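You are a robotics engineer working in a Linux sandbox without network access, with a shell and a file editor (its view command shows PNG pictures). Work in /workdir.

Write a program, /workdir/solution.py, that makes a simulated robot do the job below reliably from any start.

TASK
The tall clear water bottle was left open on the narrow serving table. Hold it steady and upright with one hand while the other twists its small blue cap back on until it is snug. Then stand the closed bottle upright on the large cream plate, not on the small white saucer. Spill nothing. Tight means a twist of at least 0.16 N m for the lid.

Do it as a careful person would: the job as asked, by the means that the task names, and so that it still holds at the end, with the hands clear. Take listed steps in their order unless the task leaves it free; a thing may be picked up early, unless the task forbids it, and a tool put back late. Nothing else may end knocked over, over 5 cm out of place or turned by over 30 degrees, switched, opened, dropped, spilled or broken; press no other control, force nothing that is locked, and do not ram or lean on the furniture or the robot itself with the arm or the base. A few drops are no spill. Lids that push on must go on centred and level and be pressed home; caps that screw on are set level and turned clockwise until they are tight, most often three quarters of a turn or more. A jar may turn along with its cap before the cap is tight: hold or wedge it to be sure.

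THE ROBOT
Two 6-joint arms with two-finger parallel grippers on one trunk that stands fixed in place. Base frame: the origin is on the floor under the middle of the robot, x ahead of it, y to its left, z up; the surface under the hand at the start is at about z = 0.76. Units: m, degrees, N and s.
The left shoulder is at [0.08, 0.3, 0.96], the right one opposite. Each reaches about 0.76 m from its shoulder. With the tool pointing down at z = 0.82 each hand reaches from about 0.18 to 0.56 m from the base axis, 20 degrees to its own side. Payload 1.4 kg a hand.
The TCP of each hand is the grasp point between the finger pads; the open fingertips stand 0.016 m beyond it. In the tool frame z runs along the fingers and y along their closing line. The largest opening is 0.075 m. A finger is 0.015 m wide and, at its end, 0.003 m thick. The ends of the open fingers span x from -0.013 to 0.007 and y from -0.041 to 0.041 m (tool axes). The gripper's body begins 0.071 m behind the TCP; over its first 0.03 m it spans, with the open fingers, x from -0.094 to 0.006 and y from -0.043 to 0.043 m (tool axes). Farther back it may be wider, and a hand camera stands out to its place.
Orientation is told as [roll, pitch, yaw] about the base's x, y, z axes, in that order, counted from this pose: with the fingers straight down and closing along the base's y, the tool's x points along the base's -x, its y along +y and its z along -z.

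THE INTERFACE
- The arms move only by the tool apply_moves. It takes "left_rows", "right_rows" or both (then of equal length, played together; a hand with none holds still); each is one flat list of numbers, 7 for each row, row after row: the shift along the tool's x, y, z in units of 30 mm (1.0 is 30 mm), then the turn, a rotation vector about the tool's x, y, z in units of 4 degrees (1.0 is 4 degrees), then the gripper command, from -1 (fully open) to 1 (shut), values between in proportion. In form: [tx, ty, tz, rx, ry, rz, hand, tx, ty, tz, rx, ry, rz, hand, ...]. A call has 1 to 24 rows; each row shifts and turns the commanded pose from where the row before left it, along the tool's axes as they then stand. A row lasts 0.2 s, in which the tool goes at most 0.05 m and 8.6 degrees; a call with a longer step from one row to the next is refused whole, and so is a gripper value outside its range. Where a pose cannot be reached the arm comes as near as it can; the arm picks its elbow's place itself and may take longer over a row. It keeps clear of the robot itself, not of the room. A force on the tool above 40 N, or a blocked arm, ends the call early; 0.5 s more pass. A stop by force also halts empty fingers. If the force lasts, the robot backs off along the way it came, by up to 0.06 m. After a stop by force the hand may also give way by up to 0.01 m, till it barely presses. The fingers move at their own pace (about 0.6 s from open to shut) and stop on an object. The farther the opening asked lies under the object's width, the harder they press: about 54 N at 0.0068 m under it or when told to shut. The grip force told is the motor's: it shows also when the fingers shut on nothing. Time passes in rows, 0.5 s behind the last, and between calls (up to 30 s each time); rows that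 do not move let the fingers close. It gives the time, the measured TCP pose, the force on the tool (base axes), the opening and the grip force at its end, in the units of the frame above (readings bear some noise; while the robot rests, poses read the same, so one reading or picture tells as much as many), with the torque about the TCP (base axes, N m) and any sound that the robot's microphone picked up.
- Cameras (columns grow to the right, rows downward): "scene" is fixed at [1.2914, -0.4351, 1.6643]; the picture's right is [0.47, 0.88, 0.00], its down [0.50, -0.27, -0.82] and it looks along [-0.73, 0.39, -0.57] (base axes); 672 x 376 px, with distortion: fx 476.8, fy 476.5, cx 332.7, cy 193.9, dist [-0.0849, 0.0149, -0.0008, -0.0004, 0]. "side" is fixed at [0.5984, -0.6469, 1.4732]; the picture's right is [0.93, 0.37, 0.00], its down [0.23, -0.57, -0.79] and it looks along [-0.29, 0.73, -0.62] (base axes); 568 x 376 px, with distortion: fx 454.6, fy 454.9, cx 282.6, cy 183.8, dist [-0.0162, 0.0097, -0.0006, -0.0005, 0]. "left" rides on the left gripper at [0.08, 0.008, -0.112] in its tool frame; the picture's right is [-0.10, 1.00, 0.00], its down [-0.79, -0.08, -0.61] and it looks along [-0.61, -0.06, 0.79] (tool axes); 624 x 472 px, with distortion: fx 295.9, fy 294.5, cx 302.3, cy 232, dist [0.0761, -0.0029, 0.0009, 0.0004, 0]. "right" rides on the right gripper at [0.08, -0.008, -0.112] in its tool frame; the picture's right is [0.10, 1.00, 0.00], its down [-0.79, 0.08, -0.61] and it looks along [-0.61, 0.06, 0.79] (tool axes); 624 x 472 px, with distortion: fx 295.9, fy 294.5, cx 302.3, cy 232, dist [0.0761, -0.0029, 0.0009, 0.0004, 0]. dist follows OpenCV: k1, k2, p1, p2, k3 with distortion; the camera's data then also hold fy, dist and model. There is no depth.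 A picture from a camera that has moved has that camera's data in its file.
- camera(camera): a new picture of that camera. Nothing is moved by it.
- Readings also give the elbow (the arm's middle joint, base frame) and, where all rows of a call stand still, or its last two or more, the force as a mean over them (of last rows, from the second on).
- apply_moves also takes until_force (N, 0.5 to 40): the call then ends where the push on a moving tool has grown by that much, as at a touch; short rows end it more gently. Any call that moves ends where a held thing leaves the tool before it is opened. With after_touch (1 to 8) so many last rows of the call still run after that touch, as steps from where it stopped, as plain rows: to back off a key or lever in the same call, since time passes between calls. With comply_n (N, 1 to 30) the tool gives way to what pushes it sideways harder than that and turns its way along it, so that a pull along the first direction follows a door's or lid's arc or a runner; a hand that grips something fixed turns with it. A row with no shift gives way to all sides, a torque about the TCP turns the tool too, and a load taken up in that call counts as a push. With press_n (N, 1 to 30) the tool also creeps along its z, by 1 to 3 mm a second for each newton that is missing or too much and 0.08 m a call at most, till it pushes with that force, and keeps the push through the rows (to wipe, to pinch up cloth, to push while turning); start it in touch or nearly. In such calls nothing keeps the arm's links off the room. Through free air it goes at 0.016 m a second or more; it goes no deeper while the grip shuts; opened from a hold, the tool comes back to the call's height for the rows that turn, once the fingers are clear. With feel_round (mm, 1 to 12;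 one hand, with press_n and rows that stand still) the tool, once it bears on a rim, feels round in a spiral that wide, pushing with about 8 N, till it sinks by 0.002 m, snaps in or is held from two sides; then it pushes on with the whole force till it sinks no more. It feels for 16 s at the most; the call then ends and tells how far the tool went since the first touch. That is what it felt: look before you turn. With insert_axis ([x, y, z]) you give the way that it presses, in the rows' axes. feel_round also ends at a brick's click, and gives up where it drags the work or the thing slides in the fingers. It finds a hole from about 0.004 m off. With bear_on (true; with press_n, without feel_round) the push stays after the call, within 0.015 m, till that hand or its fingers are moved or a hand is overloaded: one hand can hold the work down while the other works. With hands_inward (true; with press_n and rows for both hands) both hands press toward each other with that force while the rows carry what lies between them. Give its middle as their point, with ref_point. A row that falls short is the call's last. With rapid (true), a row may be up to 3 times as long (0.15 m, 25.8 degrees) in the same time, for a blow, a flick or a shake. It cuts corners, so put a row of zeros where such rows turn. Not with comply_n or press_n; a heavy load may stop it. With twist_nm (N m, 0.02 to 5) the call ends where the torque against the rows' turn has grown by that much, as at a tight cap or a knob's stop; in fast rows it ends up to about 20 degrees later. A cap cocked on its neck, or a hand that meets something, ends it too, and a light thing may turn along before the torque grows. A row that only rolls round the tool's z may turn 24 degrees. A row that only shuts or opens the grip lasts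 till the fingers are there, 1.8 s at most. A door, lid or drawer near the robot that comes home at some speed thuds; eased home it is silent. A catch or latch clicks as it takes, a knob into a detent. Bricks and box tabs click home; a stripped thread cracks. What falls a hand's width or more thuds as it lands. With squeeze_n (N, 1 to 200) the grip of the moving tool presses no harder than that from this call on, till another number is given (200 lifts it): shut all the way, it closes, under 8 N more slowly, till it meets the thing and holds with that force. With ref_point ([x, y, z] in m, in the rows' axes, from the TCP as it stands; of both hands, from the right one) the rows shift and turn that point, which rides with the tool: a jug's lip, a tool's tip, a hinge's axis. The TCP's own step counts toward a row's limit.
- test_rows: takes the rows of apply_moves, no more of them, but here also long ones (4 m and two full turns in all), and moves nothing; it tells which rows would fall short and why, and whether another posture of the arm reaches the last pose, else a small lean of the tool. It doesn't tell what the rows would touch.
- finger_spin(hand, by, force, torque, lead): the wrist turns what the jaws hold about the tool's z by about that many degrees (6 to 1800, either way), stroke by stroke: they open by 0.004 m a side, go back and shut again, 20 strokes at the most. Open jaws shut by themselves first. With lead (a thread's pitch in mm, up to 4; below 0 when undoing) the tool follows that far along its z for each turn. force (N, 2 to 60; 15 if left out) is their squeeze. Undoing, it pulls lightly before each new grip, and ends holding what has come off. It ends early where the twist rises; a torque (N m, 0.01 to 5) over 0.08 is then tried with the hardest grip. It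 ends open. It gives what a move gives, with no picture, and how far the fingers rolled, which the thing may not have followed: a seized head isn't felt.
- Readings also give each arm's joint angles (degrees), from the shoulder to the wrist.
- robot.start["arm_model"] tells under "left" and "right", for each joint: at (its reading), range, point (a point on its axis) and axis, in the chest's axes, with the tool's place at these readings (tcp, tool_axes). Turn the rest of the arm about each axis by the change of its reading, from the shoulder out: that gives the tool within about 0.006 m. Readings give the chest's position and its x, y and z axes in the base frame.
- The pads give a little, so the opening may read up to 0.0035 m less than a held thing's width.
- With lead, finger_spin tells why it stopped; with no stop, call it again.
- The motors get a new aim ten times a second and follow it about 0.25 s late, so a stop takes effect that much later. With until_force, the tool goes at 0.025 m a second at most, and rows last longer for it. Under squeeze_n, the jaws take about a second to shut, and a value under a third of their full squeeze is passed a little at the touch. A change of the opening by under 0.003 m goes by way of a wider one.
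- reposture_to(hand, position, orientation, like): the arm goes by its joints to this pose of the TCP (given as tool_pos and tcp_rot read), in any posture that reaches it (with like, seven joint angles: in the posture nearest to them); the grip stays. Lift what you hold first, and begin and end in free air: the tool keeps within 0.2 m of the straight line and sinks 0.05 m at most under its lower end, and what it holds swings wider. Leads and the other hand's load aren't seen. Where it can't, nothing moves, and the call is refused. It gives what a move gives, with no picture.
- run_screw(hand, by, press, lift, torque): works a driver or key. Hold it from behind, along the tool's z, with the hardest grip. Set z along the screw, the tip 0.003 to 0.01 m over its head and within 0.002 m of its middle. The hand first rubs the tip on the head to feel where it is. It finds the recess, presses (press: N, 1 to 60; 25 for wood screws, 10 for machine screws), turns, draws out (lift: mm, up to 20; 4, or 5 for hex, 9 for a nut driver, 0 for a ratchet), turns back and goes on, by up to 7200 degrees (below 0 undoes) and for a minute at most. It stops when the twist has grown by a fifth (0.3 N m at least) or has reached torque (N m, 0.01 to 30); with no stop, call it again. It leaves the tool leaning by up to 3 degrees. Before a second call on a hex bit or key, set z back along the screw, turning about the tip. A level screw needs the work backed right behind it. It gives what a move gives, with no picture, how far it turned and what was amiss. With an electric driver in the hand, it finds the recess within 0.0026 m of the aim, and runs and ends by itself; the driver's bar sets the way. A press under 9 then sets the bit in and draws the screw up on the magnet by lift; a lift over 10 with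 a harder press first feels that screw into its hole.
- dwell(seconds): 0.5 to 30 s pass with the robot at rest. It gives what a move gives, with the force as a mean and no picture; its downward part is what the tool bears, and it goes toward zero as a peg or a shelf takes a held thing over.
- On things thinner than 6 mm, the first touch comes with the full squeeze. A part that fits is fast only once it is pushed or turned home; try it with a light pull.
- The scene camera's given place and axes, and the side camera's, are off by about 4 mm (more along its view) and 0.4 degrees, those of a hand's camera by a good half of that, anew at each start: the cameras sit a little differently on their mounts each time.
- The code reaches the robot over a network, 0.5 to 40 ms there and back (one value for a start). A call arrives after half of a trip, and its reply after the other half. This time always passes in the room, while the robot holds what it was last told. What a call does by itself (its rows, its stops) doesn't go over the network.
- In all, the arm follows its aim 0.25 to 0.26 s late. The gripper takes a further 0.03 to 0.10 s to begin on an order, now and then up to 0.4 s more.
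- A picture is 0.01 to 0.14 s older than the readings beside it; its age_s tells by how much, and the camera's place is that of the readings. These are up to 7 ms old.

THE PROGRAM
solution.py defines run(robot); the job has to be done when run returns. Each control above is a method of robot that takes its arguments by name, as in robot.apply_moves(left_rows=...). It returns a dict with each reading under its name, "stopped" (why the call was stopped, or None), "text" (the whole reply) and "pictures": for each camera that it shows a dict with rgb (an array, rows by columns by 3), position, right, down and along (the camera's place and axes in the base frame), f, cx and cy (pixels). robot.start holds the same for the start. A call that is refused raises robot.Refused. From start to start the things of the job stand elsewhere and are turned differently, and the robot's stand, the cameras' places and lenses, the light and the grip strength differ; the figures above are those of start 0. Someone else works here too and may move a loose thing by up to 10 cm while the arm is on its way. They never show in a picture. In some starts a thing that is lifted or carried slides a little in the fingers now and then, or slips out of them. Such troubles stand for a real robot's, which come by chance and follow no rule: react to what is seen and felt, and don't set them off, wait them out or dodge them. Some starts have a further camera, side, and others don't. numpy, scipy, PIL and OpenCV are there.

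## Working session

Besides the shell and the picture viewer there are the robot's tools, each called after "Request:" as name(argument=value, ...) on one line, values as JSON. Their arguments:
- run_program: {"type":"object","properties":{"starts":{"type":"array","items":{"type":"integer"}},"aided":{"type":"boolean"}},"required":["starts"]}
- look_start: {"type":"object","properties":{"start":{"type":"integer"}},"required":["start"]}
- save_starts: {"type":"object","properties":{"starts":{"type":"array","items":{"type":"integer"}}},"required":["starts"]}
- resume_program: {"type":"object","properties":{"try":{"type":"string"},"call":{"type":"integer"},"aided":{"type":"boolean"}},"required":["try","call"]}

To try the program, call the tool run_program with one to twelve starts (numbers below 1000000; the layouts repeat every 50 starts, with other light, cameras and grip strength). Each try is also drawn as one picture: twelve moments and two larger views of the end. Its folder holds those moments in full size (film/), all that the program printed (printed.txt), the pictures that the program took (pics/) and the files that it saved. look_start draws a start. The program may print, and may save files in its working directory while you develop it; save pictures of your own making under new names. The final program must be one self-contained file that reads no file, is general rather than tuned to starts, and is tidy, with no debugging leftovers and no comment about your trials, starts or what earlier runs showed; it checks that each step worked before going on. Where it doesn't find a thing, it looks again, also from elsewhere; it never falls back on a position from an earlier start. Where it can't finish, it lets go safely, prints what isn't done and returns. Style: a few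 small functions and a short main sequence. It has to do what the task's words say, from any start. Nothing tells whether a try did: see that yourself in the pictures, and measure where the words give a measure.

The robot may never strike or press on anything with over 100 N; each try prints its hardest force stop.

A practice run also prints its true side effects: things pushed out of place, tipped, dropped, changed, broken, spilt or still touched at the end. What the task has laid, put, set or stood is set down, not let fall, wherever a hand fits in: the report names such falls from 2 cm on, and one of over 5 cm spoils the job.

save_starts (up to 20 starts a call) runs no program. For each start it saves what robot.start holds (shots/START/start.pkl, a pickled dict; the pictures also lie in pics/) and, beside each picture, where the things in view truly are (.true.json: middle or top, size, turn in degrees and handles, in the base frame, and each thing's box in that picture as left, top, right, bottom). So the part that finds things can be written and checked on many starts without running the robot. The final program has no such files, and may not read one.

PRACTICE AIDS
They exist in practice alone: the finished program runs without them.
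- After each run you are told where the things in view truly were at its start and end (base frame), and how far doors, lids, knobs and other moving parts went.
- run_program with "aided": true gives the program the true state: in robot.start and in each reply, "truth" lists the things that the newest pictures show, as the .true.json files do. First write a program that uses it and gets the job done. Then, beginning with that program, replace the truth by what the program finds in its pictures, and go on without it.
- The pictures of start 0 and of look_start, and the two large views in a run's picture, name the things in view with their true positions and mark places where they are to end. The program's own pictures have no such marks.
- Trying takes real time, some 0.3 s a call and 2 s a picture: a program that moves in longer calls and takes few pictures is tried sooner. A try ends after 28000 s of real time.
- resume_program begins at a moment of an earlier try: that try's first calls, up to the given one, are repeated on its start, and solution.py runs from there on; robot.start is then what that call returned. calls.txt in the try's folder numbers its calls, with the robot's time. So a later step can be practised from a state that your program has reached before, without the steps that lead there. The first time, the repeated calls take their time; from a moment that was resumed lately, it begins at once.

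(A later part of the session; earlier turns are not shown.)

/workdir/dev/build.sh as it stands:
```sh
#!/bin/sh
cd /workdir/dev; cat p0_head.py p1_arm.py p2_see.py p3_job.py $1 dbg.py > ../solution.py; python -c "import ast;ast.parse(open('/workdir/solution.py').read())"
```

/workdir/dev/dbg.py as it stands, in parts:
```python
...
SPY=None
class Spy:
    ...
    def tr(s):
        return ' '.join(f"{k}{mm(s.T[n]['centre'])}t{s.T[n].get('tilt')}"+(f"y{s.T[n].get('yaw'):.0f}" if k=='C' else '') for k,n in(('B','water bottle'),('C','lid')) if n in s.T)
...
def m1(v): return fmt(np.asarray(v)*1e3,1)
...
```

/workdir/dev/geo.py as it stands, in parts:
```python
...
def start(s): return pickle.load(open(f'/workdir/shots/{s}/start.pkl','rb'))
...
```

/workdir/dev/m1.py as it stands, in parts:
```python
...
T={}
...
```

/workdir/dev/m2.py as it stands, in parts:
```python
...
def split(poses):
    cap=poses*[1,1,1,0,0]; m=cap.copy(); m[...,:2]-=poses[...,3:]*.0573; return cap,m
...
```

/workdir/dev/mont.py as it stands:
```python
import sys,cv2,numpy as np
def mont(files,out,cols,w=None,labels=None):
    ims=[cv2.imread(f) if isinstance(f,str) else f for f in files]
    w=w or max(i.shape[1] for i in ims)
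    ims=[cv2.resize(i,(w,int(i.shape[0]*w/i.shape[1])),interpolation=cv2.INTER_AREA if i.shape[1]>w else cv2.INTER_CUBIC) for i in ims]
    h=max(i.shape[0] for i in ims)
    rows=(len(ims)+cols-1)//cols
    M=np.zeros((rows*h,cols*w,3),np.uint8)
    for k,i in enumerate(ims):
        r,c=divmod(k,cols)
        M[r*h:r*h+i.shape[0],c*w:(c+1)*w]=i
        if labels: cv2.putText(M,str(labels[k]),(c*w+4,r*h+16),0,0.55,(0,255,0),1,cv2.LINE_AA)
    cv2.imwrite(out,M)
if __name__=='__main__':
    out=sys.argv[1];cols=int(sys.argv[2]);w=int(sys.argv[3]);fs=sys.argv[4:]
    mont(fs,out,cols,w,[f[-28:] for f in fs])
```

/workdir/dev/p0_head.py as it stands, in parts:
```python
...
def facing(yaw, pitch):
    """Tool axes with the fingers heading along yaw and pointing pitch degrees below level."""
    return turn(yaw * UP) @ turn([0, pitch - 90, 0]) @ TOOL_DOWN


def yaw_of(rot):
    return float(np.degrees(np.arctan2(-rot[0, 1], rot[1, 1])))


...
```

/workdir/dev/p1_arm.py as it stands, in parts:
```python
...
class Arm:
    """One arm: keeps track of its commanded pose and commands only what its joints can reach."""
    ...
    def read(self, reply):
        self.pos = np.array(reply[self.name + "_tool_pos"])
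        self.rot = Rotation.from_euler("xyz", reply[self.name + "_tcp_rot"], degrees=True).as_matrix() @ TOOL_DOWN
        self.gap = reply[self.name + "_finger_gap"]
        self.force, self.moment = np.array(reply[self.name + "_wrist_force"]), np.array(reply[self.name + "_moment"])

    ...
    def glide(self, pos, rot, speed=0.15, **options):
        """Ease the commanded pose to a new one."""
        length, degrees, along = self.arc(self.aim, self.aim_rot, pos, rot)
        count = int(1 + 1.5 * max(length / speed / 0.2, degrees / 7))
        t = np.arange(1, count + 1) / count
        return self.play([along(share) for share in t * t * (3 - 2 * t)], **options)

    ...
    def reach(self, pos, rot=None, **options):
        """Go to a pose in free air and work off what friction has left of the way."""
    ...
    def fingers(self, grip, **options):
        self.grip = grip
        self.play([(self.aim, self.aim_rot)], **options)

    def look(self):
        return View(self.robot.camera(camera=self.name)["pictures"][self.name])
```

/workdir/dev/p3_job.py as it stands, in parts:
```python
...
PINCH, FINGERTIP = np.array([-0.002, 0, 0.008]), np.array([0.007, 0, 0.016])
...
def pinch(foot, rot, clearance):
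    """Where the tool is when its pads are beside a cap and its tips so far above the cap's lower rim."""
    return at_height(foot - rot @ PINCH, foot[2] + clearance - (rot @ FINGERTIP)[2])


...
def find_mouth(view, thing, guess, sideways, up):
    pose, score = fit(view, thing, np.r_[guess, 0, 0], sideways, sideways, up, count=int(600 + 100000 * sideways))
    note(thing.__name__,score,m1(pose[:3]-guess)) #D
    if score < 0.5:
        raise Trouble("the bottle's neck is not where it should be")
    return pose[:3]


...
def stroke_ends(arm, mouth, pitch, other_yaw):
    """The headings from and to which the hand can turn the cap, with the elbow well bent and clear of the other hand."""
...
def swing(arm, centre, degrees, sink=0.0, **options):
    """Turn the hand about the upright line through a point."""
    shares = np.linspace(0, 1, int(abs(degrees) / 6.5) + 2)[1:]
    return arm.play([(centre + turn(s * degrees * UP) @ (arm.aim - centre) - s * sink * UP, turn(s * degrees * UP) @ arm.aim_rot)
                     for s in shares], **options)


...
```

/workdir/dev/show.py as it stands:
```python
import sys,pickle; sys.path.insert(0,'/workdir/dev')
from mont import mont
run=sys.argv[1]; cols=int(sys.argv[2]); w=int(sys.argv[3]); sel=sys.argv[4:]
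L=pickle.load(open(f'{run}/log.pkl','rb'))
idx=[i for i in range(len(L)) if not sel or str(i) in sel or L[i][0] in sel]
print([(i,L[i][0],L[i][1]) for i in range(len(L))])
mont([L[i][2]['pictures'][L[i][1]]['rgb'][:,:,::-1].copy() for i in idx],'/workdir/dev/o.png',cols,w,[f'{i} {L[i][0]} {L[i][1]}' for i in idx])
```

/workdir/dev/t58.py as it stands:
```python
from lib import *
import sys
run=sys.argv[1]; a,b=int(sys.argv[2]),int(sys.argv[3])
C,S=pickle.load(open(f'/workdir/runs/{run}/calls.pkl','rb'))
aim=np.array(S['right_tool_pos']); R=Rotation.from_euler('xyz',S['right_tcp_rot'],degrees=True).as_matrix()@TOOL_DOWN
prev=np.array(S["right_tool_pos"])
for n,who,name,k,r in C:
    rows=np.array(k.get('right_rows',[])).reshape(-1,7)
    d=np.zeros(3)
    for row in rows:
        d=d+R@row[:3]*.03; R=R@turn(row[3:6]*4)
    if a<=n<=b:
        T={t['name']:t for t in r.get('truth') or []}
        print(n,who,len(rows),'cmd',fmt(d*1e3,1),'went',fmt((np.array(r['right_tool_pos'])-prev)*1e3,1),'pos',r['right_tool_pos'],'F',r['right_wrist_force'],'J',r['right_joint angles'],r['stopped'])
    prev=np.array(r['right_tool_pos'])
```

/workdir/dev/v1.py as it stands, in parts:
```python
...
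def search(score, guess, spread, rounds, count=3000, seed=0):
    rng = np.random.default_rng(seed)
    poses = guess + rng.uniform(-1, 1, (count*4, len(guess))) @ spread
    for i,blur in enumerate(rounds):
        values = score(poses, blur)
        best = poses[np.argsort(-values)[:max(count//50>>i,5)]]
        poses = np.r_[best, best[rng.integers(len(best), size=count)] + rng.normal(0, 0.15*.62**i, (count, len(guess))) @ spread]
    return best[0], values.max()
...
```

```bash
cd /workdir/dev; mkdir -p bak10; cp p0_head.py p1_arm.py p2_see.py p3_job.py bak10/; cat > x_pinch.py <<'E'

def run(robot):
    robot.start.update(robot.dwell(seconds=.5))
    arm,left=Arm(robot,'right'),Arm(robot,'left'); arm.grip=1
    mouth=arm.pos-pinch(np.zeros(3),arm.rot,-0.005)
    arm.fingers(-0.4)
    left_yaw=yaw_of(left.rot)
    ends = {pitch: stroke_ends(arm, mouth, pitch, left_yaw) for pitch in range(90, 41, -6)}
    pitch = max(ends, key=lambda pitch: min(ends[pitch][0] - ends[pitch][1], 110) * (90 + pitch))
    A,B=ends[pitch]
    arm.glide(pinch(mouth, rot := facing(yaw_of(arm.rot), pitch), 0.004), rot, speed=0.06)
    out=[]
    for yaw in (B,(A+B)/2,A,B,A):
        swing(arm,mouth,yaw-yaw_of(arm.aim_rot))
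        m=find_mouth(arm.look(), neck_capped, mouth, .018,.018); out.append(f"{yaw:.0f}{m1(m-mouth)}")
    print('drift',pitch,*out)
    for depth in (-.005,-.008,-.011,-.014,-.002,.001):
        arm.glide(pinch(mouth, rot := facing(yaw_of(arm.rot), pitch), 0.004), rot, speed=0.06)
        swing(arm, mouth, A - yaw_of(rot))
        rot = facing(A, pitch)
        for window in (0.018, 0.014, 0.008, 0.008):
            mouth = find_mouth(arm.look(), neck_capped, mouth, window, window)
            if np.linalg.norm(pinch(mouth, rot, depth) - arm.pos) < 0.002:
                break
            arm.reach(pinch(mouth, rot, depth), rot, speed=0.04)
        real=(arm.pos+arm.rot@FINGERTIP-mouth)[2]
        y0=SPY.T['lid']['yaw']; b0=SPY.T['water bottle']['yaw']
        arm.fingers(1, squeeze_n=35); g=arm.gap; h0=yaw_of(arm.rot)
        res=swing(arm,mouth,-25,0.0005,twist_nm=.22) if g>.02 else None
        print(f"depth {depth*1e3:.0f} real {real*1e3:.1f} gap {g*1e3:.1f}>{arm.gap*1e3:.1f} res {bool(res)} M {arm.moment[2]:.2f} hand {yaw_of(arm.rot)-h0:.0f} cap {(SPY.T['lid']['yaw']-y0+180)%360-180:.0f} bottle {SPY.T['water bottle']['yaw']-b0:.0f}",SPY.tr())
        arm.glide(arm.pos, arm.rot); arm.fingers(-0.4)
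E
./build.sh x_pinch.py
```

```text
(no output)
```

Request:
resume_program(try="070_start6003", call=160, aided=true)

```text
start 6003: the program ran to its end; ended at 319 s after 109 calls; force stops 0; side effects: water bottle is still touched; water bottle/cap is still touched; picture: runs/072_start6003/film.png
truly, at the start (base frame, m): water bottle middle [0.526, -0.334, 0.866], turned -32.0 degrees; side plate middle [0.442, 0.163, 0.77], turned 81.0 degrees; lid middle [0.48, -0.46, 0.766], turned -90.0 degrees
truly, at the end (base frame, m): water bottle middle [0.443, -0.144, 0.867], turned 9.0 degrees; side plate middle [0.442, 0.163, 0.77], turned 81.0 degrees; lid middle [0.442, -0.144, 0.971], turned 117.0 degrees; cloth napkin middle [0.823, -0.301, 0.768]
drift 84 -39[8.1,1.6,8.3] 13[4.2,-0.0,11.4] 66[6.6,-3.2,8.1] -39[8.5,3.0,9.6] 66[6.9,-3.1,7.5]
depth -5 real -5.4 gap 30.8>30.7 res False M 0.13 hand -24 cap -24 bottle -1 B[444,-143,867]t2 C[444,-147,973]t2y-110
depth -8 real -6.8 gap 30.7>30.7 res False M 0.13 hand -24 cap -24 bottle 0 B[444,-144,867]t2 C[444,-147,973]t2y-134
depth -11 real -11.9 gap 31.2>31.0 res False M 0.08 hand -24 cap -24 bottle 0 B[444,-144,867]t2 C[444,-147,973]t2y-159
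depth -14 real -13.9 gap 31.3>31.2 res False M 0.13 hand -24 cap -23 bottle 0 B[443,-144,867]t2 C[442,-147,972]t2y177
depth -2 real -3.3 gap 30.1>30.1 res False M 0.09 hand -24 cap -23 bottle 0 B[443,-144,867]t1 C[443,-147,972]t2y153
depth 1 real -0.7 gap 0.0>0.0 res False M -0.05 hand 0 cap -26 bottle 1 B[444,-143,867]t2 C[446,-146,972]t2y126
```

Request:
resume_program(try="070_start6001", call=111, aided=true)

```text
start 6001: the program ran to its end; ended at 226 s after 91 calls; force stops 0; side effects: water bottle is still touched; picture: runs/073_start6001/film.png
truly, at the start (base frame, m): water bottle middle [0.442, -0.275, 0.866], turned 6.0 degrees; side plate middle [0.414, 0.141, 0.77], turned 5.0 degrees; lid middle [0.438, -0.34, 0.766], turned -90.0 degrees
truly, at the end (base frame, m): water bottle middle [0.424, -0.172, 0.867], turned 9.0 degrees; side plate middle [0.414, 0.141, 0.77], turned 5.0 degrees; lid middle [0.511, -0.058, 0.766], turned 154.0 degrees; cloth napkin middle [0.823, -0.251, 0.768]
[2 p-1] TEXT run ['heard: thud']
drift 84 -41[-4.0,1.0,-1.5] 11[-3.2,2.4,-2.3] 64[-1.8,3.8,-6.0] -41[-4.2,1.2,-2.5] 64[-2.2,3.1,-5.4]
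depth -5 real -15.2 gap 0.0>0.0 res False M -0.02 hand 0 cap 0 bottle 0 B[423,-172,867]t0 C[511,-58,766]t0y154
depth -8 real -17.1 gap 0.2>0.2 res False M 0.01 hand 0 cap 0 bottle 0 B[424,-172,867]t0 C[511,-58,766]t0y154
depth -11 real -19.4 gap 0.0>0.0 res False M -0.02 hand 0 cap 0 bottle 0 B[424,-172,867]t0 C[511,-58,766]t0y154
Traceback (most recent call last):
  File "solution.py", line 1115, in run
    try: real_run(SPY)
         ~~~~~~~~^^^^^
  File "solution.py", line 1061, in run
    mouth = find_mouth(arm.look(), neck_capped, mouth, window, window)
  File "solution.py", line 707, in find_mouth
    raise Trouble("the bottle's neck is not where it should be")
<run_path>.Trouble: the bottle's neck is not where it should be
```

Request:
resume_program(try="070_start6000", call=99, aided=true)

```text
start 6000: the program ran to its end; ended at 235 s after 127 calls; force stops 0; side effects: water bottle is still touched; picture: runs/074_start6000/film.png
truly, at the start (base frame, m): water bottle middle [0.449, -0.039, 0.866], turned -11.0 degrees; side plate middle [0.448, 0.275, 0.77], turned -150.0 degrees; lid middle [0.48, -0.221, 0.766], turned -90.0 degrees; cloth napkin middle [0.823, -0.251, 0.768]
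truly, at the end (base frame, m): water bottle middle [0.45, -0.04, 0.867], turned -10.0 degrees; side plate middle [0.448, 0.275, 0.77], turned -150.0 degrees; lid middle [0.451, -0.04, 0.972], turned 154.0 degrees; cloth napkin middle [0.823, -0.251, 0.768]
drift 66 4[-1.1,-0.5,5.6] 39[0.3,-3.3,4.7] 74[1.3,2.1,7.2] 4[-2.0,-0.9,5.8] 74[0.7,-2.4,2.5]
depth -5 real -7.1 gap 30.4>30.4 res False M 0.15 hand -25 cap -25 bottle 0 B[450,-40,867]t0 C[449,-41,973]t0y-109
depth -8 real -7.9 gap 30.7>30.7 res False M 0.10 hand -25 cap -24 bottle 0 B[450,-41,867]t0 C[449,-42,972]t0y-133
depth -11 real -10.3 gap 30.6>30.5 res False M 0.09 hand -24 cap -24 bottle 0 B[450,-41,867]t1 C[450,-41,972]t0y-157
depth -14 real -16.6 gap 30.4>30.4 res False M 0.07 hand -24 cap -24 bottle 0 B[450,-40,867]t0 C[451,-40,972]t0y178
depth -2 real -2.6 gap 30.8>30.8 res False M 0.05 hand -24 cap -24 bottle 0 B[450,-40,867]t0 C[450,-41,972]t0y154
depth 1 real 1.0 gap 0.0>0.0 res False M -0.01 hand 0 cap 0 bottle 0 B[450,-40,867]t0 C[450,-40,972]t0y154
```

Request:
resume_program(try="070_start6007", call=108, aided=true)

```text
start 6007: the program ran to its end; ended at 246 s after 110 calls; force stops 0; side effects: water bottle is still touched; picture: runs/075_start6007/film.png
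truly, at the start (base frame, m): water bottle middle [0.351, -0.138, 0.866], turned -115.0 degrees; side plate middle [0.511, 0.396, 0.77], turned 1.0 degrees; lid middle [0.48, -0.284, 0.766], turned -90.0 degrees; cloth napkin middle [0.823, -0.251, 0.768]
truly, at the end (base frame, m): water bottle middle [0.353, -0.14, 0.867], turned -113.0 degrees; side plate middle [0.511, 0.396, 0.77], turned 1.0 degrees; lid middle [0.354, -0.14, 0.971], turned 82.0 degrees
drift 90 -42[1.9,0.2,1.4] 8[0.8,1.5,4.7] 58[1.8,1.1,4.8] -42[2.9,1.1,2.1] 58[2.3,0.8,6.0]
depth -5 real -6.1 gap 30.9>30.9 res False M 0.11 hand -24 cap -24 bottle 0 B[354,-140,867]t1 C[355,-142,973]t1y-156
depth -8 real -7.9 gap 30.8>30.8 res False M 0.12 hand -24 cap -23 bottle 0 B[353,-140,867]t1 C[354,-141,972]t1y180
depth -11 real -11.5 gap 30.7>30.5 res False M 0.05 hand -24 cap -24 bottle 0 B[354,-140,867]t1 C[355,-140,972]t1y155
depth -14 real -13.4 gap 30.3>30.3 res False M 0.09 hand -24 cap -24 bottle 0 B[354,-140,867]t1 C[354,-140,972]t1y131
depth -2 real -2.0 gap 30.4>30.4 res False M 0.13 hand -24 cap -23 bottle 0 B[353,-140,867]t1 C[353,-138,972]t1y107
depth 1 real 2.0 gap 30.0>30.0 res False M 0.10 hand -24 cap -24 bottle 0 B[353,-140,867]t1 C[354,-139,971]t1y82
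```

Request:
resume_program(try="071_start6023", call=123, aided=true)

```text
start 6023: the program ran to its end; ended at 262 s after 126 calls; force stops 0; side effects: water bottle is still touched; picture: runs/076_start6023/film.png
truly, at the start (base frame, m): water bottle middle [0.449, -0.122, 0.866], turned 168.0 degrees; side plate middle [0.491, 0.292, 0.77], turned 6.0 degrees; lid middle [0.541, -0.34, 0.766], turned -90.0 degrees; cloth napkin middle [0.823, -0.251, 0.768]
truly, at the end (base frame, m): water bottle middle [0.451, -0.122, 0.867], turned 169.0 degrees; side plate middle [0.491, 0.292, 0.77], turned 6.0 degrees; lid middle [0.451, -0.122, 0.971], turned 133.0 degrees; cloth napkin middle [0.823, -0.251, 0.768]
drift 78 -24[5.0,2.3,4.2] 23[4.5,-2.8,5.0] 71[10.3,-4.7,2.6] -24[5.6,1.4,3.6] 71[10.4,-4.6,2.4]
depth -5 real -3.4 gap 30.1>30.1 res False M 0.09 hand -24 cap -24 bottle 0 B[451,-122,867]t1 C[452,-123,973]t1y-109
depth -8 real -7.9 gap 30.4>30.4 res False M 0.13 hand -24 cap -25 bottle 1 B[453,-123,868]t3 C[457,-126,973]t3y-134
depth -11 real -10.8 gap 30.3>30.3 res False M 0.08 hand -24 cap -24 bottle 0 B[453,-123,867]t3 C[457,-125,973]t3y-159
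depth -14 real -14.0 gap 30.8>30.8 res False M 0.10 hand -24 cap -24 bottle 0 B[453,-122,867]t2 C[456,-124,972]t2y177
depth -2 real -2.9 gap 0.0>0.0 res False M -0.02 hand 0 cap -1 bottle 0 B[452,-122,867]t2 C[455,-124,972]t2y175
depth 1 real -4.7 gap 29.9>29.9 res False M 0.10 hand -24 cap -24 bottle 0 B[451,-122,867]t0 C[451,-122,971]t0y133
```

Request:
resume_program(try="071_start6013", call=174, aided=true)

```text
start 6013: the program ran to its end; ended at 374 s after 155 calls; force stops 0; side effects: water bottle is still touched; picture: runs/077_start6013/film.png
truly, at the start (base frame, m): water bottle middle [0.29, 0.161, 0.866], turned 62.0 degrees; side plate middle [0.041, 0.595, 0.77], turned -178.0 degrees; lid middle [0.52, 0.088, 0.766], turned -45.0 degrees; cloth napkin middle [0.724, 0.369, 0.768]; paper tissue middle [0.498, 0.655, 0.763]
truly, at the end (base frame, m): water bottle middle [0.413, 0.154, 0.867], turned 35.0 degrees; side plate middle [0.041, 0.595, 0.77], turned -178.0 degrees; lid middle [0.414, 0.154, 0.971], turned 150.0 degrees; cloth napkin middle [0.724, 0.369, 0.768]
drift 42 11[5.3,-1.4,-0.8] 39[5.2,1.7,-0.8] 66[3.5,4.3,-2.4] 11[-19.2,-4.1,14.2] 66[2.9,4.0,-1.5]
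depth -5 real -6.0 gap 30.3>30.3 res False M 0.10 hand -24 cap -24 bottle 0 B[412,153,867]t0 C[413,153,972]t0y-85
depth -8 real -10.0 gap 30.7>30.7 res False M 0.06 hand -25 cap -25 bottle -1 B[412,153,867]t0 C[412,153,972]t0y-111
depth -11 real -9.8 gap 31.0>31.0 res False M 0.16 hand -25 cap -25 bottle 0 B[413,153,867]t1 C[413,152,972]t1y-134
depth -14 real -10.1 gap 30.6>30.6 res False M 0.12 hand -25 cap -24 bottle 0 B[413,154,867]t0 C[413,154,972]t0y-159
depth -2 real -0.7 gap 30.7>30.6 res False M 0.08 hand -25 cap -25 bottle 0 B[413,154,867]t0 C[413,154,971]t0y175
depth 1 real 0.1 gap 30.3>30.3 res False M 0.10 hand -25 cap -25 bottle 0 B[413,154,867]t0 C[414,153,971]t0y150
```

```bash
cd /workdir/runs; cut -c1-170 071_start6013/notes.txt | sed -n '1,30p;70,140p'; cat 077_start6013/notes.txt | cut -c1-150 | head -40
```

```text
[20 p6] survey [-7,1] [-1,2] [-1,3]
[26 p9] hover right [3,1,0] B[290,161,866]t0 C[520,88,766]t0y-45
[28 p10] first 1.05 [20,-10,-7] [-1.500,2.100] B[290,161,866]t0 C[520,88,766]t0y-45
[32 p11] close 1.01 [21,-6,-7] [-1.700,2.100] B[290,161,866]t0 C[520,88,766]t0y-45
[35 p12] close 1.02 [19,-5,-6] [-1.700,2.400] B[290,161,866]t0 C[520,88,766]t0y-45
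[40 p12] before B[290,161,866]t0 C[520,88,766]t0y-45
[41 p12] grip 61.4 [299,162,842] B[290,161,866]t0 C[520,88,766]t0y-45
[42 p12] carry 0 4.4 [8,15,26] lag [-1,-2,3] 59.9 B[292,159,867]t2 C[520,88,766]t0y-45
[43 p12] SLID 51 59.9 B[288,149,867]t3 C[520,88,766]t0y-45
[45 p12] TROUBLE the bottle slipped in the hand B[283,148,866]t0 C[520,88,766]t0y-45
[64 p19] survey [-5,1] [-2,2] [-3,4]
[70 p22] hover right [0,1,0] B[283,148,866]t0 C[520,88,766]t0y-45
[72 p23] first 1.04 [18,-5,-7] [-1.500,1.000] B[283,148,866]t0 C[520,88,766]t0y-45
[75 p24] close 0.99 [16,-1,-7] [-1.700,1.300] B[283,148,866]t0 C[520,88,766]t0y-45
[78 p25] close 1.01 [17,-4,-6] [-1.800,2.400] B[283,148,866]t0 C[520,88,766]t0y-45
[84 p25] before B[283,148,866]t0 C[520,88,766]t0y-45
[85 p25] grip 62.1 [291,148,841] B[282,149,867]t0 C[520,88,766]t0y-45
[86 p25] carry 0 4.4 [-1,1,-8] lag [8,12,36] 61.4 B[282,148,880]t0 C[520,88,766]t0y-45
[87 p26] watch 0.65 -1.6 0.0 true 3.5
[88 p26] carry 0.25 4.52 [-1,1,1] lag [9,12,30] 61.4 B[312,152,885]t2 C[520,88,766]t0y-45
[89 p27] watch 0.74 1.4 0.0 true 7.1
[90 p27] carry 0.33 4.3 [-2,1,-0] lag [10,11,31] 61.4 B[343,154,884]t2 C[520,88,766]t0y-45
[91 p28] watch 0.71 1.7 0.0 true 7.3
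[92 p28] carry 0.5 4.1 [-3,1,-2] lag [11,11,33] 61.4 B[377,154,883]t1 C[520,88,766]t0y-45
[93 p29] watch 0.73 1.0 0.0 true 6.4
[94 p29] carry 1.0 3.99 [-4,1,-2] lag [12,10,33] 61.4 B[409,151,877]t2 C[520,88,766]t0y-45
[95 p30] watch 0.75 6.2 0.0 true 12.4
[96 p30] set down [-0,5,13] 10 61.4 B[413,155,867]t1 C[520,88,766]t0y-45
[106 p33] hover left [-5,12,0] B[413,156,866]t0 C[520,88,766]t0y-45
[108 p34] first 0.84 [3,6,6] [-1.700,-3.400] B[413,156,866]t0 C[520,88,766]t0y-45
[250 p60] neck_capped 0.84 [2.0,-3.1,0.7]
[255 p61] neck_capped 0.84 [-0.4,2.0,-0.6]
[264 p61] stroke True 26.54 [-0.09,0.27,0.27,0.32,0.37,0.34,0.37,0.48] 30.5 B[412,152,867]t1 C[413,150,970]t1y58
[271 p63] plate [-3,4] [371,-443] B[412,152,867]t1 C[413,151,970]t1y59
[272 p63] carry 0 4.4 [2,-0,-1] lag [9,-3,20] 62.3 B[400,163,869]t7 C[412,165,971]t7y61
[273 p64] watch 0.79 37.2 0.0 true 36.8
[274 p64] carry 0 4.23 [4,0,-3] lag [6,-3,23] 62.3 B[401,164,904]t7 C[414,165,1006]t7y61
[275 p65] watch 0.79 37.1 37.2 true 36.8
[276 p65] carry 0.06 4.14 [4,0,-3] lag [7,-2,23] 62.3 B[409,201,904]t7 C[421,205,1007]t7y71
[277 p66] watch 0.7 37.4 37.2 true 37.1
[278 p66] carry 0.06 4.05 [2,1,-4] lag [9,-2,25] 62.3 B[412,241,903]t7 C[423,247,1006]t7y82
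[279 p67] watch 0.75 36.9 37.2 true 37.2
[280 p67] carry 0.06 3.99 [1,-1,-4] lag [10,1,26] 61.2 B[409,280,901]t5 C[417,283,1004]t5y89
[281 p68] watch 0.82 38.6 37.2 true 38.5
[282 p68] carry 0.07 3.96 [0,-1,-5] lag [11,2,27] 61.2 B[403,320,900]t5 C[410,324,1003]t5y101
[283 p69] watch 0.85 38.8 37.2 true 39.1
[284 p69] carry 0.08 3.94 [2,-0,-4] lag [10,3,27] 61.2 B[395,359,901]t5 C[401,364,1004]t5y112
[285 p70] watch 0.83 39.0 37.2 true 38.5
[286 p70] carry 0.08 3.91 [1,-2,-5] lag [10,5,29] 61.2 B[380,394,900]t5 C[386,400,1003]t5y124
[287 p71] watch 0.81 38.4 37.2 true 38.5
[288 p71] carry 0.09 3.92 [-0,-1,-6] lag [11,6,29] 61.2 B[361,429,899]t5 C[366,436,1002]t5y135
[289 p72] watch 0.8 38.8 37.2 true 39.1
[290 p72] carry 0.1 3.94 [1,-1,-6] lag [9,7,29] 60.7 B[339,460,898]t4 C[344,465,1001]t4y143
[291 p73] watch 0.84 38.6 37.2 true 39.6
[292 p73] carry 0.11 3.99 [-0,-0,-4] lag [10,7,26] 60.7 B[314,489,900]t3 C[317,494,1004]t3y155
[293 p74] watch 0.86 38.7 37.2 true 40.0
[294 p74] carry 0.12 3.94 [0,-1,-4] lag [8,9,25] 60.7 B[287,513,900]t3 C[290,518,1003]t3y166
[295 p75] watch 0.86 38.5 37.2 true 39.5
[296 p75] carry 0.14 3.91 [0,-3,-5] lag [7,10,24] 60.7 B[257,533,899]t3 C[259,539,1002]t3y178
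[297 p76] watch 0.83 38.8 37.2 true 39.8
[298 p76] carry 0.17 3.9 [1,-2,-3] lag [5,10,21] 60.7 B[228,551,901]t3 C[228,556,1004]t3y-171
[299 p77] watch 0.86 38.9 37.2 true 39.6
[300 p77] carry 0.2 3.83 [-1,-2,-5] lag [5,10,20] 60.5 B[193,564,900]t3 C[194,570,1003]t3y-160
[301 p78] watch 0.88 38.9 37.2 true 39.2
[302 p78] carry 0.25 3.81 [-0,-3,-4] lag [3,10,18] 60.5 B[161,573,900]t3 C[160,578,1003]t3y-148
[303 p79] watch 0.88 39.0 37.2 true 39.6
[304 p79] carry 0.33 3.8 [0,-3,-2] lag [1,9,15] 60.5 B[127,579,902]t2 C[125,584,1006]t2y-137
[305 p80] watch 0.9 38.8 37.2 true 39.4
[306 p80] carry 0.5 3.8 [1,-2,-2] lag [-1,8,14] 60.5 B[94,582,902]t2 C[91,586,1006]t2y-125
[307 p81] watch 0.91 38.7 37.2 true 39.5
[308 p81] TEXT bear ['stopped in row 6 (left hand): the held thing left the tool; ']
[308 p81] carry 1.0 3.8 [2,6,13] lag [0,0,0] 35.7 B[79,578,873]t1 C[77,580,977]t1y-109
[309 p81] SLID 91 25.9 B[82,574,874]t1 C[82,576,978]t1y-113
[310 p81] carry 0 3.8 [-2,-1,-3] lag [1,5,15] 25.3 B[85,564,912]t5 C[85,572,1015]t5y-115
[311 p81] carry 1.0 3.8 [-0,-1,-3] lag [-1,6,14] 25.3 B[72,562,912]t5 C[70,571,1016]t5y-110
[313 p83] plate [-1,2] [28,-34] B[72,562,912]t5 C[70,571,1016]t5y-110
[315 p83] set down [-1,-0,4] 84 25.4 B[72,562,875]t6 C[70,573,978]t6y-111
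[319 p84] end 0.66 [1.800,0.000] [22,-36] B[66,560,874]t6 C[60,570,977]t6y-113
[325 p86] check False [-1,3] [-13,9] [10,-30]
[329 p88] time 402.4
[5 p0] neck_capped 0.58 [5.3,-1.4,-0.8]
[7 p1] neck_capped 0.69 [5.2,1.7,-0.8]
[9 p2] neck_capped 0.8 [3.5,4.3,-2.4]
[11 p3] neck_capped 0.57 [-19.2,-4.1,14.2]
[13 p4] neck_capped 0.79 [2.9,4.0,-1.5]
[16 p5] neck_capped 0.77 [3.5,5.6,-2.1]
[21 p6] neck_capped 0.77 [0.3,2.0,-0.1]
[26 p7] neck_capped 0.81 [-2.1,-1.3,1.0]
[31 p8] neck_capped 0.78 [-0.0,1.5,-1.7]
[42 p9] neck_capped 0.82 [2.6,-4.2,2.1]
[47 p10] neck_capped 0.8 [0.0,1.8,-1.5]
[52 p11] neck_capped 0.8 [-1.2,3.4,-0.4]
[57 p12] neck_capped 0.8 [-1.4,-0.6,0.6]
[68 p13] neck_capped 0.82 [2.3,-3.4,0.9]
[73 p14] neck_capped 0.8 [1.2,1.8,-1.7]
[80 p15] neck_capped 0.81 [-1.1,-1.3,1.8]
[85 p16] neck_capped 0.78 [0.5,0.0,-1.8]
[90 p17] neck_capped 0.76 [-0.1,1.7,-0.1]
[95 p18] neck_capped 0.78 [-0.8,0.7,-0.2]
[106 p19] neck_capped 0.82 [0.5,-2.8,1.7]
[111 p20] neck_capped 0.83 [-0.3,0.4,0.3]
[116 p21] neck_capped 0.84 [-1.6,-0.4,0.0]
[121 p22] neck_capped 0.83 [-0.1,1.7,0.6]
[132 p23] neck_capped 0.82 [2.5,-2.4,-0.6]
[137 p24] neck_capped 0.84 [-0.5,0.4,-0.4]
[142 p25] neck_capped 0.83 [-0.6,0.4,0.4]
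[147 p26] neck_capped 0.82 [0.3,0.7,-0.3]
```

View /workdir/runs/071_start6013/film.png

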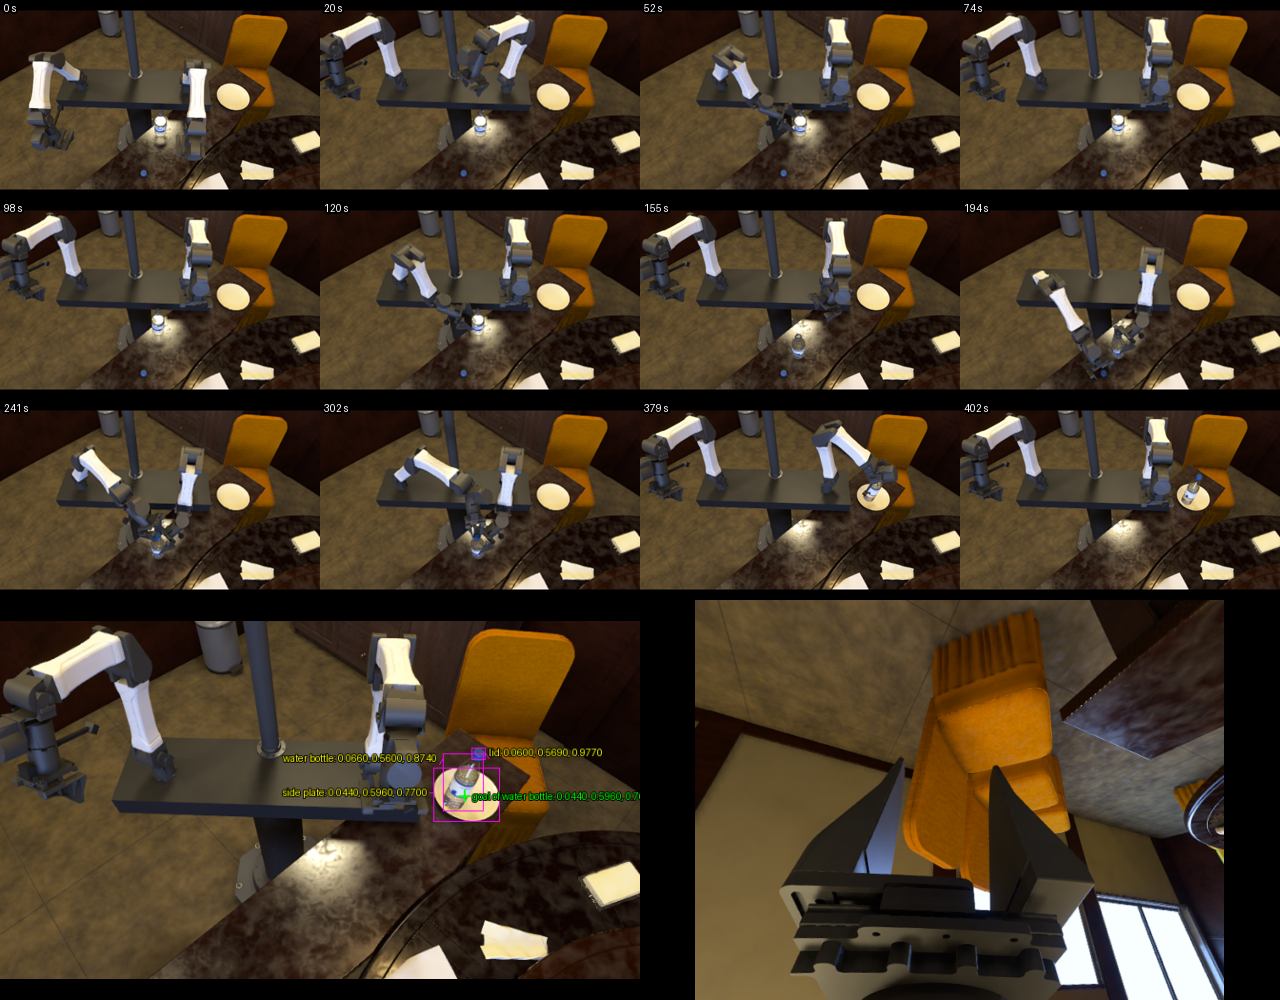

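```bash
cd /workdir/dev; cat > t96.py <<'E'
import sys,glob,re,numpy as np
R=[]
for pre in sys.argv[1:]:
  for d in sorted(glob.glob(f'../runs/{pre}_*')):
    try: L=open(d+'/notes.txt').read().split('\n')
    except: continue
    e=[l for l in L if '] end ' in l]; c=[l for l in L if '] check ' in l]
    if not e: continue
    m=re.search(r'end (\S+) (\S+) (\S+) B\[[^\]]*,(\d+)\]t(\d+)',e[-1])
    if not m: continue
    off=np.array(eval(m.group(3))); 
    seen=np.array(eval(c[-1].split()[-1])) if c else np.zeros(2)
    sl=[l.split()[3] for l in L if ' SLID ' in l]
    w=[round(float(l.split()[-1])) for l in L if '] watch ' in l]
    R.append((np.hypot(*off),d[8:],'tilt',m.group(5),'z',m.group(4),'score',m.group(1),'seen',round(np.hypot(*seen)),'slid',sl,'maxwatch',max(w or [0])))
for r in sorted(R,reverse=True)[:30]: print(round(r[0]),*r[1:])
print(len(R),np.percentile([r[0] for r in R],[50,75,90,95]),np.percentile([r[9] for r in R],[50,75,90,95,99]))
print([(r[1],r[11],r[13]) for r in R if r[13]>=25 or r[11]])
E
python t96.py 05 050 051 052 053 054 055 056 057 059 060 061 062 063 064 065 067 069 070 071
```

```text
42 071_start6013 tilt 6 z 874 score 0.66 seen 32 slid ['51', '91'] maxwatch 40
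41 061_start463 tilt 1 z 873 score 0.7 seen 36 slid [] maxwatch 38
40 054_start275 tilt 0 z 873 score 0.88 seen 0 slid ['83', '74'] maxwatch 48
28 069_start96 tilt 0 z 873 score 1.0 seen 21 slid [] maxwatch 6
25 065_start259 tilt 0 z 873 score 0.88 seen 10 slid [] maxwatch 5
25 059_start438 tilt 0 z 873 score 0.86 seen 21 slid [] maxwatch 4
24 050_start253 tilt 0 z 873 score 0.88 seen 0 slid [] maxwatch 3
22 069_start403 tilt 0 z 873 score 1.02 seen 14 slid [] maxwatch 4
22 057_start96 tilt 0 z 873 score 0.86 seen 14 slid [] maxwatch 20
22 061_start403 tilt 0 z 873 score 0.85 seen 16 slid [] maxwatch 43
21 060_start444 tilt 0 z 873 score 0.89 seen 7 slid [] maxwatch 8
20 065_start463 tilt 0 z 873 score 0.86 seen 18 slid [] maxwatch 41
20 050_start313 tilt 0 z 873 score 0.83 seen 0 slid [] maxwatch 9
20 057_start403 tilt 0 z 873 score 0.84 seen 6 slid ['86'] maxwatch 48
20 065_start199 tilt 0 z 873 score 0.85 seen 18 slid ['59', '85'] maxwatch 6
20 054_start262 tilt 0 z 873 score 0.86 seen 0 slid [] maxwatch 4
20 061_start149 tilt 0 z 873 score 0.91 seen 11 slid ['2'] maxwatch 4
20 064_start403 tilt 0 z 873 score 0.9 seen 5 slid ['90'] maxwatch 6
19 062_start249 tilt 0 z 873 score 0.9 seen 9 slid [] maxwatch 11
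18 060_start440 tilt 0 z 873 score 0.88 seen 6 slid [] maxwatch 1
18 061_start499 tilt 0 z 873 score 0.9 seen 6 slid ['81'] maxwatch 4
18 069_start440 tilt 0 z 873 score 1.0 seen 6 slid [] maxwatch 2
16 050_start299 tilt 0 z 873 score 0.9 seen 0 slid [] maxwatch 4
16 070_start6001 tilt 0 z 873 score 1.02 seen 4 slid [] maxwatch 4
16 061_start96 tilt 0 z 873 score 0.85 seen 11 slid [] maxwatch 8
16 057_start413 tilt 0 z 873 score 0.8 seen 7 slid [] maxwatch 4
15 060_start447 tilt 0 z 873 score 0.88 seen 8 slid [] maxwatch 4
15 059_start428 tilt 0 z 873 score 0.85 seen 11 slid [] maxwatch 4
14 064_start440 tilt 0 z 873 score 0.91 seen 8 slid [] maxwatch 2
14 054_start265 tilt 0 z 873 score 0.89 seen 0 slid [] maxwatch 2
151 [ 9.05538514 12.54152299 20.         22.20360331] [ 6.  10.  14.  18.  26.5]
[('050_start251', ['93'], 37), ('050_start346', [], 28), ('054_start260', ['82', '79'], 3), ('054_start269', ['85'], 3), ('054_start273', ['70'], 2), ('054_start275', ['83', '74'], 48), ('056_start96', ['64'], 11), ('057_start403', ['86'], 48), ('057_start449', ['54'], 11), ('059_start429', ['85'], 36), ('060_start463', ['49', '54'], 7), ('061_start149', ['2'], 4), ('061_start403', [], 43), ('061_start449', ['0'], 6), ('061_start463', [], 38), ('061_start499', ['81'], 4), ('061_start99', ['66', '0'], 20), ('062_start403', [], 43), ('062_start463', ['57', '64', '74'], 12), ('062_start96', ['72', '62'], 2), ('064_start1101', ['66'], 4), ('064_start199', ['84'], 6), ('064_start403', ['90'], 6), ('064_start424', [], 35), ('064_start463', ['94', '103'], 47), ('064_start478', [], 43), ('065_start199', ['59', '85'], 6), ('065_start403', ['69'], 39), ('065_start463', [], 41), ('065_start96', [], 43), ('067_start3213', [], 41), ('069_start3603', ['65', '54', '48'], 8), ('069_start449',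 ['73'], 22), ('070_start6004', ['79', '85'], 47), ('071_start6013', ['51', '91'], 40), ('071_start6018', ['93'], 8)]
```

```bash
cd /workdir/dev; python t58.py 077_start6013 56 102 2>&1 | cut -c1-175; python show.py ../runs/077_start6013 3 624 0 3 8 12 14 18 >/dev/null
```

```text
56 run 1 cmd [-1.1,-0.6,1.7] went [-0.2,-0.2,0.0] pos [0.4228, 0.1493, 0.974] F [-0.8, -3.5, -0.7] J [48.2, 37.5, 0.0, 66.4, 29.4, 76.9, -11.9] None
58 run 2 cmd [2.9,1.5,-4.9] went [0.4,1.0,-0.4] pos [0.4232, 0.1503, 0.9736] F [2.6, 1.9, 4.3] J [48.2, 37.3, 0.0, 67.1, 28.3, 76.9, -10.9] None
59 run 1 cmd [-2.4,-1.7,2.5] went [0.0,-0.1,0.4] pos [0.4232, 0.1502, 0.974] F [1.5, 1.8, 0.7] J [48.2, 37.3, 0.0, 67.1, 28.3, 76.8, -11.2] None
60 run 1 cmd [-2.4,-1.6,2.2] went [-0.1,0.0,0.1] pos [0.4231, 0.1502, 0.9741] F [0.0, -0.9, -0.1] J [48.3, 37.2, 0.0, 67.2, 28.2, 76.9, -11.7] None
61 run 1 cmd [-2.3,-1.6,2.1] went [-1.0,-0.8,0.5] pos [0.4221, 0.1494, 0.9746] F [4.9, 4.2, 1.1] J [48.3, 37.1, 0.0, 67.3, 28.5, 76.9, -11.8] None
62 run 1 cmd [-0.0,-0.0,-0.0] went [-5.4,-2.7,-4.1] pos [0.4167, 0.1467, 0.9705] F [1.8, 0.9, 0.7] J [48.6, 37.1, 0.0, 67.2, 30.2, 77.2, -12.0] None
63 swing 4 cmd [-3.9,5.4,-0.5] went [-1.9,-0.3,-0.3] pos [0.4148, 0.1464, 0.9702] F [-3.4, -7.6, -0.4] J [53.5, 36.4, 0.0, 68.3, 29.5, 99.1, 8.2] None
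64 run 1 cmd [5.7,-2.4,-12.8] went [0.7,-0.3,-0.5] pos [0.4155, 0.1461, 0.9697] F [-1.0, -1.1, 3.6] J [53.5, 36.5, 0.0, 68.3, 29.5, 99.2, 8.4] None
65 run 1 cmd [-0.0,-0.0,-0.0] went [3.2,-2.4,-0.1] pos [0.4187, 0.1437, 0.9696] F [0.7, -1.3, 1.9] J [53.2, 36.5, 0.0, 68.3, 29.4, 99.7, 8.9] None
66 run 3 cmd [2.8,3.8,18.5] went [0.9,3.3,6.1] pos [0.4196, 0.147, 0.9757] F [-3.8, -5.8, -1.7] J [53.3, 37.0, 0.0, 66.3, 30.7, 100.0, 10.2] None
67 swing 5 cmd [2.6,-2.0,-0.0] went [-2.0,2.8,0.7] pos [0.4176, 0.1498, 0.9764] F [-3.9, -4.0, -2.6] J [48.5, 37.2, 0.0, 66.2, 30.4, 76.8, -10.2] None
69 run 3 cmd [2.3,-3.4,-14.1] went [3.9,0.8,-2.7] pos [0.4215, 0.1506, 0.9737] F [3.4, 3.5, 4.5] J [48.0, 37.0, 0.0, 68.0, 27.5, 75.9, -10.3] None
70 run 1 cmd [0.8,-4.6,0.7] went [1.1,-0.9,-0.1] pos [0.4226, 0.1497, 0.9736] F [-1.0, 1.0, 2.2] J [48.0, 36.8, 0.0, 68.3, 27.2, 76.0, -11.5] None
71 run 1 cmd [-0.1,-3.9,0.8] went [0.1,-2.3,0.7] pos [0.4227, 0.1474, 0.9743] F [3.1, 3.7, 2.2] J [47.9, 36.8, 0.0, 67.8, 28.3, 76.1, -12.6] None
72 run 1 cmd [-0.2,-2.1,0.2] went [0.1,-0.5,-0.3] pos [0.4228, 0.1469, 0.974] F [-0.7, -0.6, 0.2] J [47.9, 36.8, 0.0, 67.8, 28.4, 76.1, -12.5] None
74 run 1 cmd [-0.0,-0.0,-0.0] went [-4.2,-7.3,-7.6] pos [0.4186, 0.1396, 0.9664] F [-1.2, 0.0, -0.2] J [47.9, 36.8, 0.0, 68.1, 30.7, 76.8, -12.5] None
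75 swing 4 cmd [-7.7,3.3,-0.5] went [-4.6,1.0,0.4] pos [0.414, 0.1406, 0.9668] F [1.4, 1.1, 0.4] J [53.0, 35.8, 0.0, 69.6, 29.6, 98.4, 8.2] None
76 run 1 cmd [-1.4,3.1,-9.0] went [-0.8,0.8,-0.7] pos [0.4132, 0.1414, 0.9661] F [-0.1, -1.1, 3.9] J [53.1, 35.9, 0.0, 69.6, 29.6, 98.4, 8.5] None
77 run 1 cmd [-0.0,-0.0,-0.0] went [2.0,-1.8,-0.4] pos [0.4152, 0.1396, 0.9657] F [-1.2, -1.3, 2.5] J [52.8, 35.9, 0.0, 69.6, 29.7, 98.4, 9.0] None
78 run 3 cmd [7.1,8.0,21.1] went [5.4,6.6,9.4] pos [0.4206, 0.1462, 0.9751] F [2.1, 3.0, 0.8] J [52.9, 37.2, 0.0, 65.9, 31.1, 99.0, 9.8] None
79 swing 4 cmd [2.6,-1.9,-0.0] went [0.8,2.0,3.1] pos [0.4214, 0.1482, 0.9782] F [3.2, 4.7, 0.9] J [48.1, 37.5, 0.0, 65.3, 30.8, 76.6, -10.5] None
81 run 4 cmd [-1.1,-1.3,-16.2] went [1.9,3.4,-4.9] pos [0.4233, 0.1516, 0.9733] F [3.6, 3.8, 5.5] J [47.9, 36.8, 0.0, 68.7, 26.2, 75.9, -10.4] None
82 run 1 cmd [-0.5,-5.0,-1.3] went [0.8,-0.5,0.3] pos [0.4241, 0.1511, 0.9736] F [3.0, 4.1, 3.2] J [47.9, 36.8, 0.0, 68.7, 26.2, 75.8, -11.4] None
83 run 1 cmd [-1.2,-4.6,-1.5] went [-0.4,-0.4,-0.4] pos [0.4237, 0.1507, 0.9732] F [-3.9, -3.8, -0.2] J [48.0, 36.9, 0.0, 68.5, 26.7, 76.1, -11.9] None
84 run 1 cmd [-0.8,-4.3,-1.2] went [1.0,-2.3,0.3] pos [0.4247, 0.1484, 0.9735] F [-0.9, 1.2, 1.1] J [47.8, 36.8, 0.0, 68.4, 27.1, 76.2, -12.2] None
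86 run 3 cmd [3.1,13.9,2.2] went [-1.6,0.8,-0.2] pos [0.4231, 0.1492, 0.9733] F [-2.5, -2.5, 1.3] J [47.9, 36.6, 0.0, 68.8, 26.7, 76.1, -11.2] None
87 run 1 cmd [0.0,-3.1,-2.7] went [-0.2,0.1,-0.2] pos [0.4229, 0.1493, 0.9731] F [-3.9, -3.9, 2.6] J [48.0, 36.6, 0.0, 68.8, 26.7, 76.3, -11.3] None
88 run 1 cmd [0.2,-3.2,-2.6] went [1.1,-0.6,0.0] pos [0.424, 0.1487, 0.9731] F [-0.2, -0.5, 3.7] J [47.9, 36.6, 0.0, 68.8, 26.7, 76.3, -11.5] None
89 run 1 cmd [-0.7,-2.7,-2.6] went [0.5,-0.3,0.2] pos [0.4245, 0.1484, 0.9733] F [-1.3, -0.1, 2.3] J [47.8, 36.6, 0.0, 68.8, 26.7, 76.1, -12.2] None
91 run 3 cmd [0.3,10.6,7.8] went [-1.9,2.2,-0.1] pos [0.4226, 0.1506, 0.9732] F [-2.4, -3.7, 1.0] J [48.0, 36.7, 0.0, 68.8, 26.5, 76.2, -11.1] None
92 run 1 cmd [0.3,-2.8,-2.7] went [0.5,-0.4,0.0] pos [0.4231, 0.1502, 0.9732] F [-1.7, -2.3, 1.4] J [48.0, 36.8, 0.0, 68.6, 26.8, 76.2, -11.3] None
93 run 1 cmd [-0.1,-2.5,-2.7] went [0.1,-0.2,0.0] pos [0.4232, 0.15, 0.9732] F [-2.5, -3.0, 2.1] J [48.0, 36.8, 0.0, 68.5, 26.8, 76.3, -11.4] None
94 run 1 cmd [-0.2,-2.3,-2.7] went [1.2,-0.6,0.1] pos [0.4244, 0.1494, 0.9733] F [-3.5, -3.9, 1.4] J [47.9, 37.3, 0.0, 67.4, 28.0, 76.2, -12.2] None
96 run 3 cmd [-0.9,8.4,7.8] went [-1.1,2.8,-0.1] pos [0.4233, 0.1522, 0.9732] F [-1.4, -1.9, 1.3] J [48.1, 37.0, 0.0, 68.5, 26.3, 76.0, -11.1] None
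97 run 1 cmd [-0.8,-3.5,-2.9] went [1.5,-0.8,-0.1] pos [0.4248, 0.1514, 0.9731] F [-1.6, -2.7, 1.8] J [47.9, 36.8, 0.0, 68.8, 26.0, 76.2, -11.2] None
98 run 1 cmd [-2.0,-2.9,-2.8] went [-1.3,0.1,-0.1] pos [0.4235, 0.1515, 0.973] F [-0.9, -2.1, 2.8] J [48.2, 36.8, 0.0, 68.6, 26.3, 76.7, -11.5] None
99 run 1 cmd [-1.0,-3.0,-2.7] went [0.7,-1.4,0.4] pos [0.4242, 0.1501, 0.9734] F [-6.3, -5.9, -0.5] J [48.1, 37.1, 0.0, 67.8, 27.5, 76.7, -12.1] None
100 run 1 cmd [-0.0,-0.0,-0.0] went [-7.3,-7.6,-15.9] pos [0.4169, 0.1425, 0.9575] F [-0.9, -2.0, 0.8] J [48.2, 38.0, 0.0, 67.7, 30.7, 76.8, -12.4] None
101 swing 4 cmd [-6.1,4.4,-0.5] went [-4.3,1.6,-0.3] pos [0.4126, 0.1441, 0.9572] F [-6.2, -10.4, -0.6] J [53.3, 37.1, 0.0, 69.3, 29.4, 98.2, 8.4] None
102 run 1 cmd [0.4,1.3,-3.5] went [0.2,0.4,0.2] pos [0.4128, 0.1445, 0.9574] F [0.7, -0.1, 3.5] J [53.3, 37.0, 0.0, 69.4, 29.3, 98.1, 8.5] None
```

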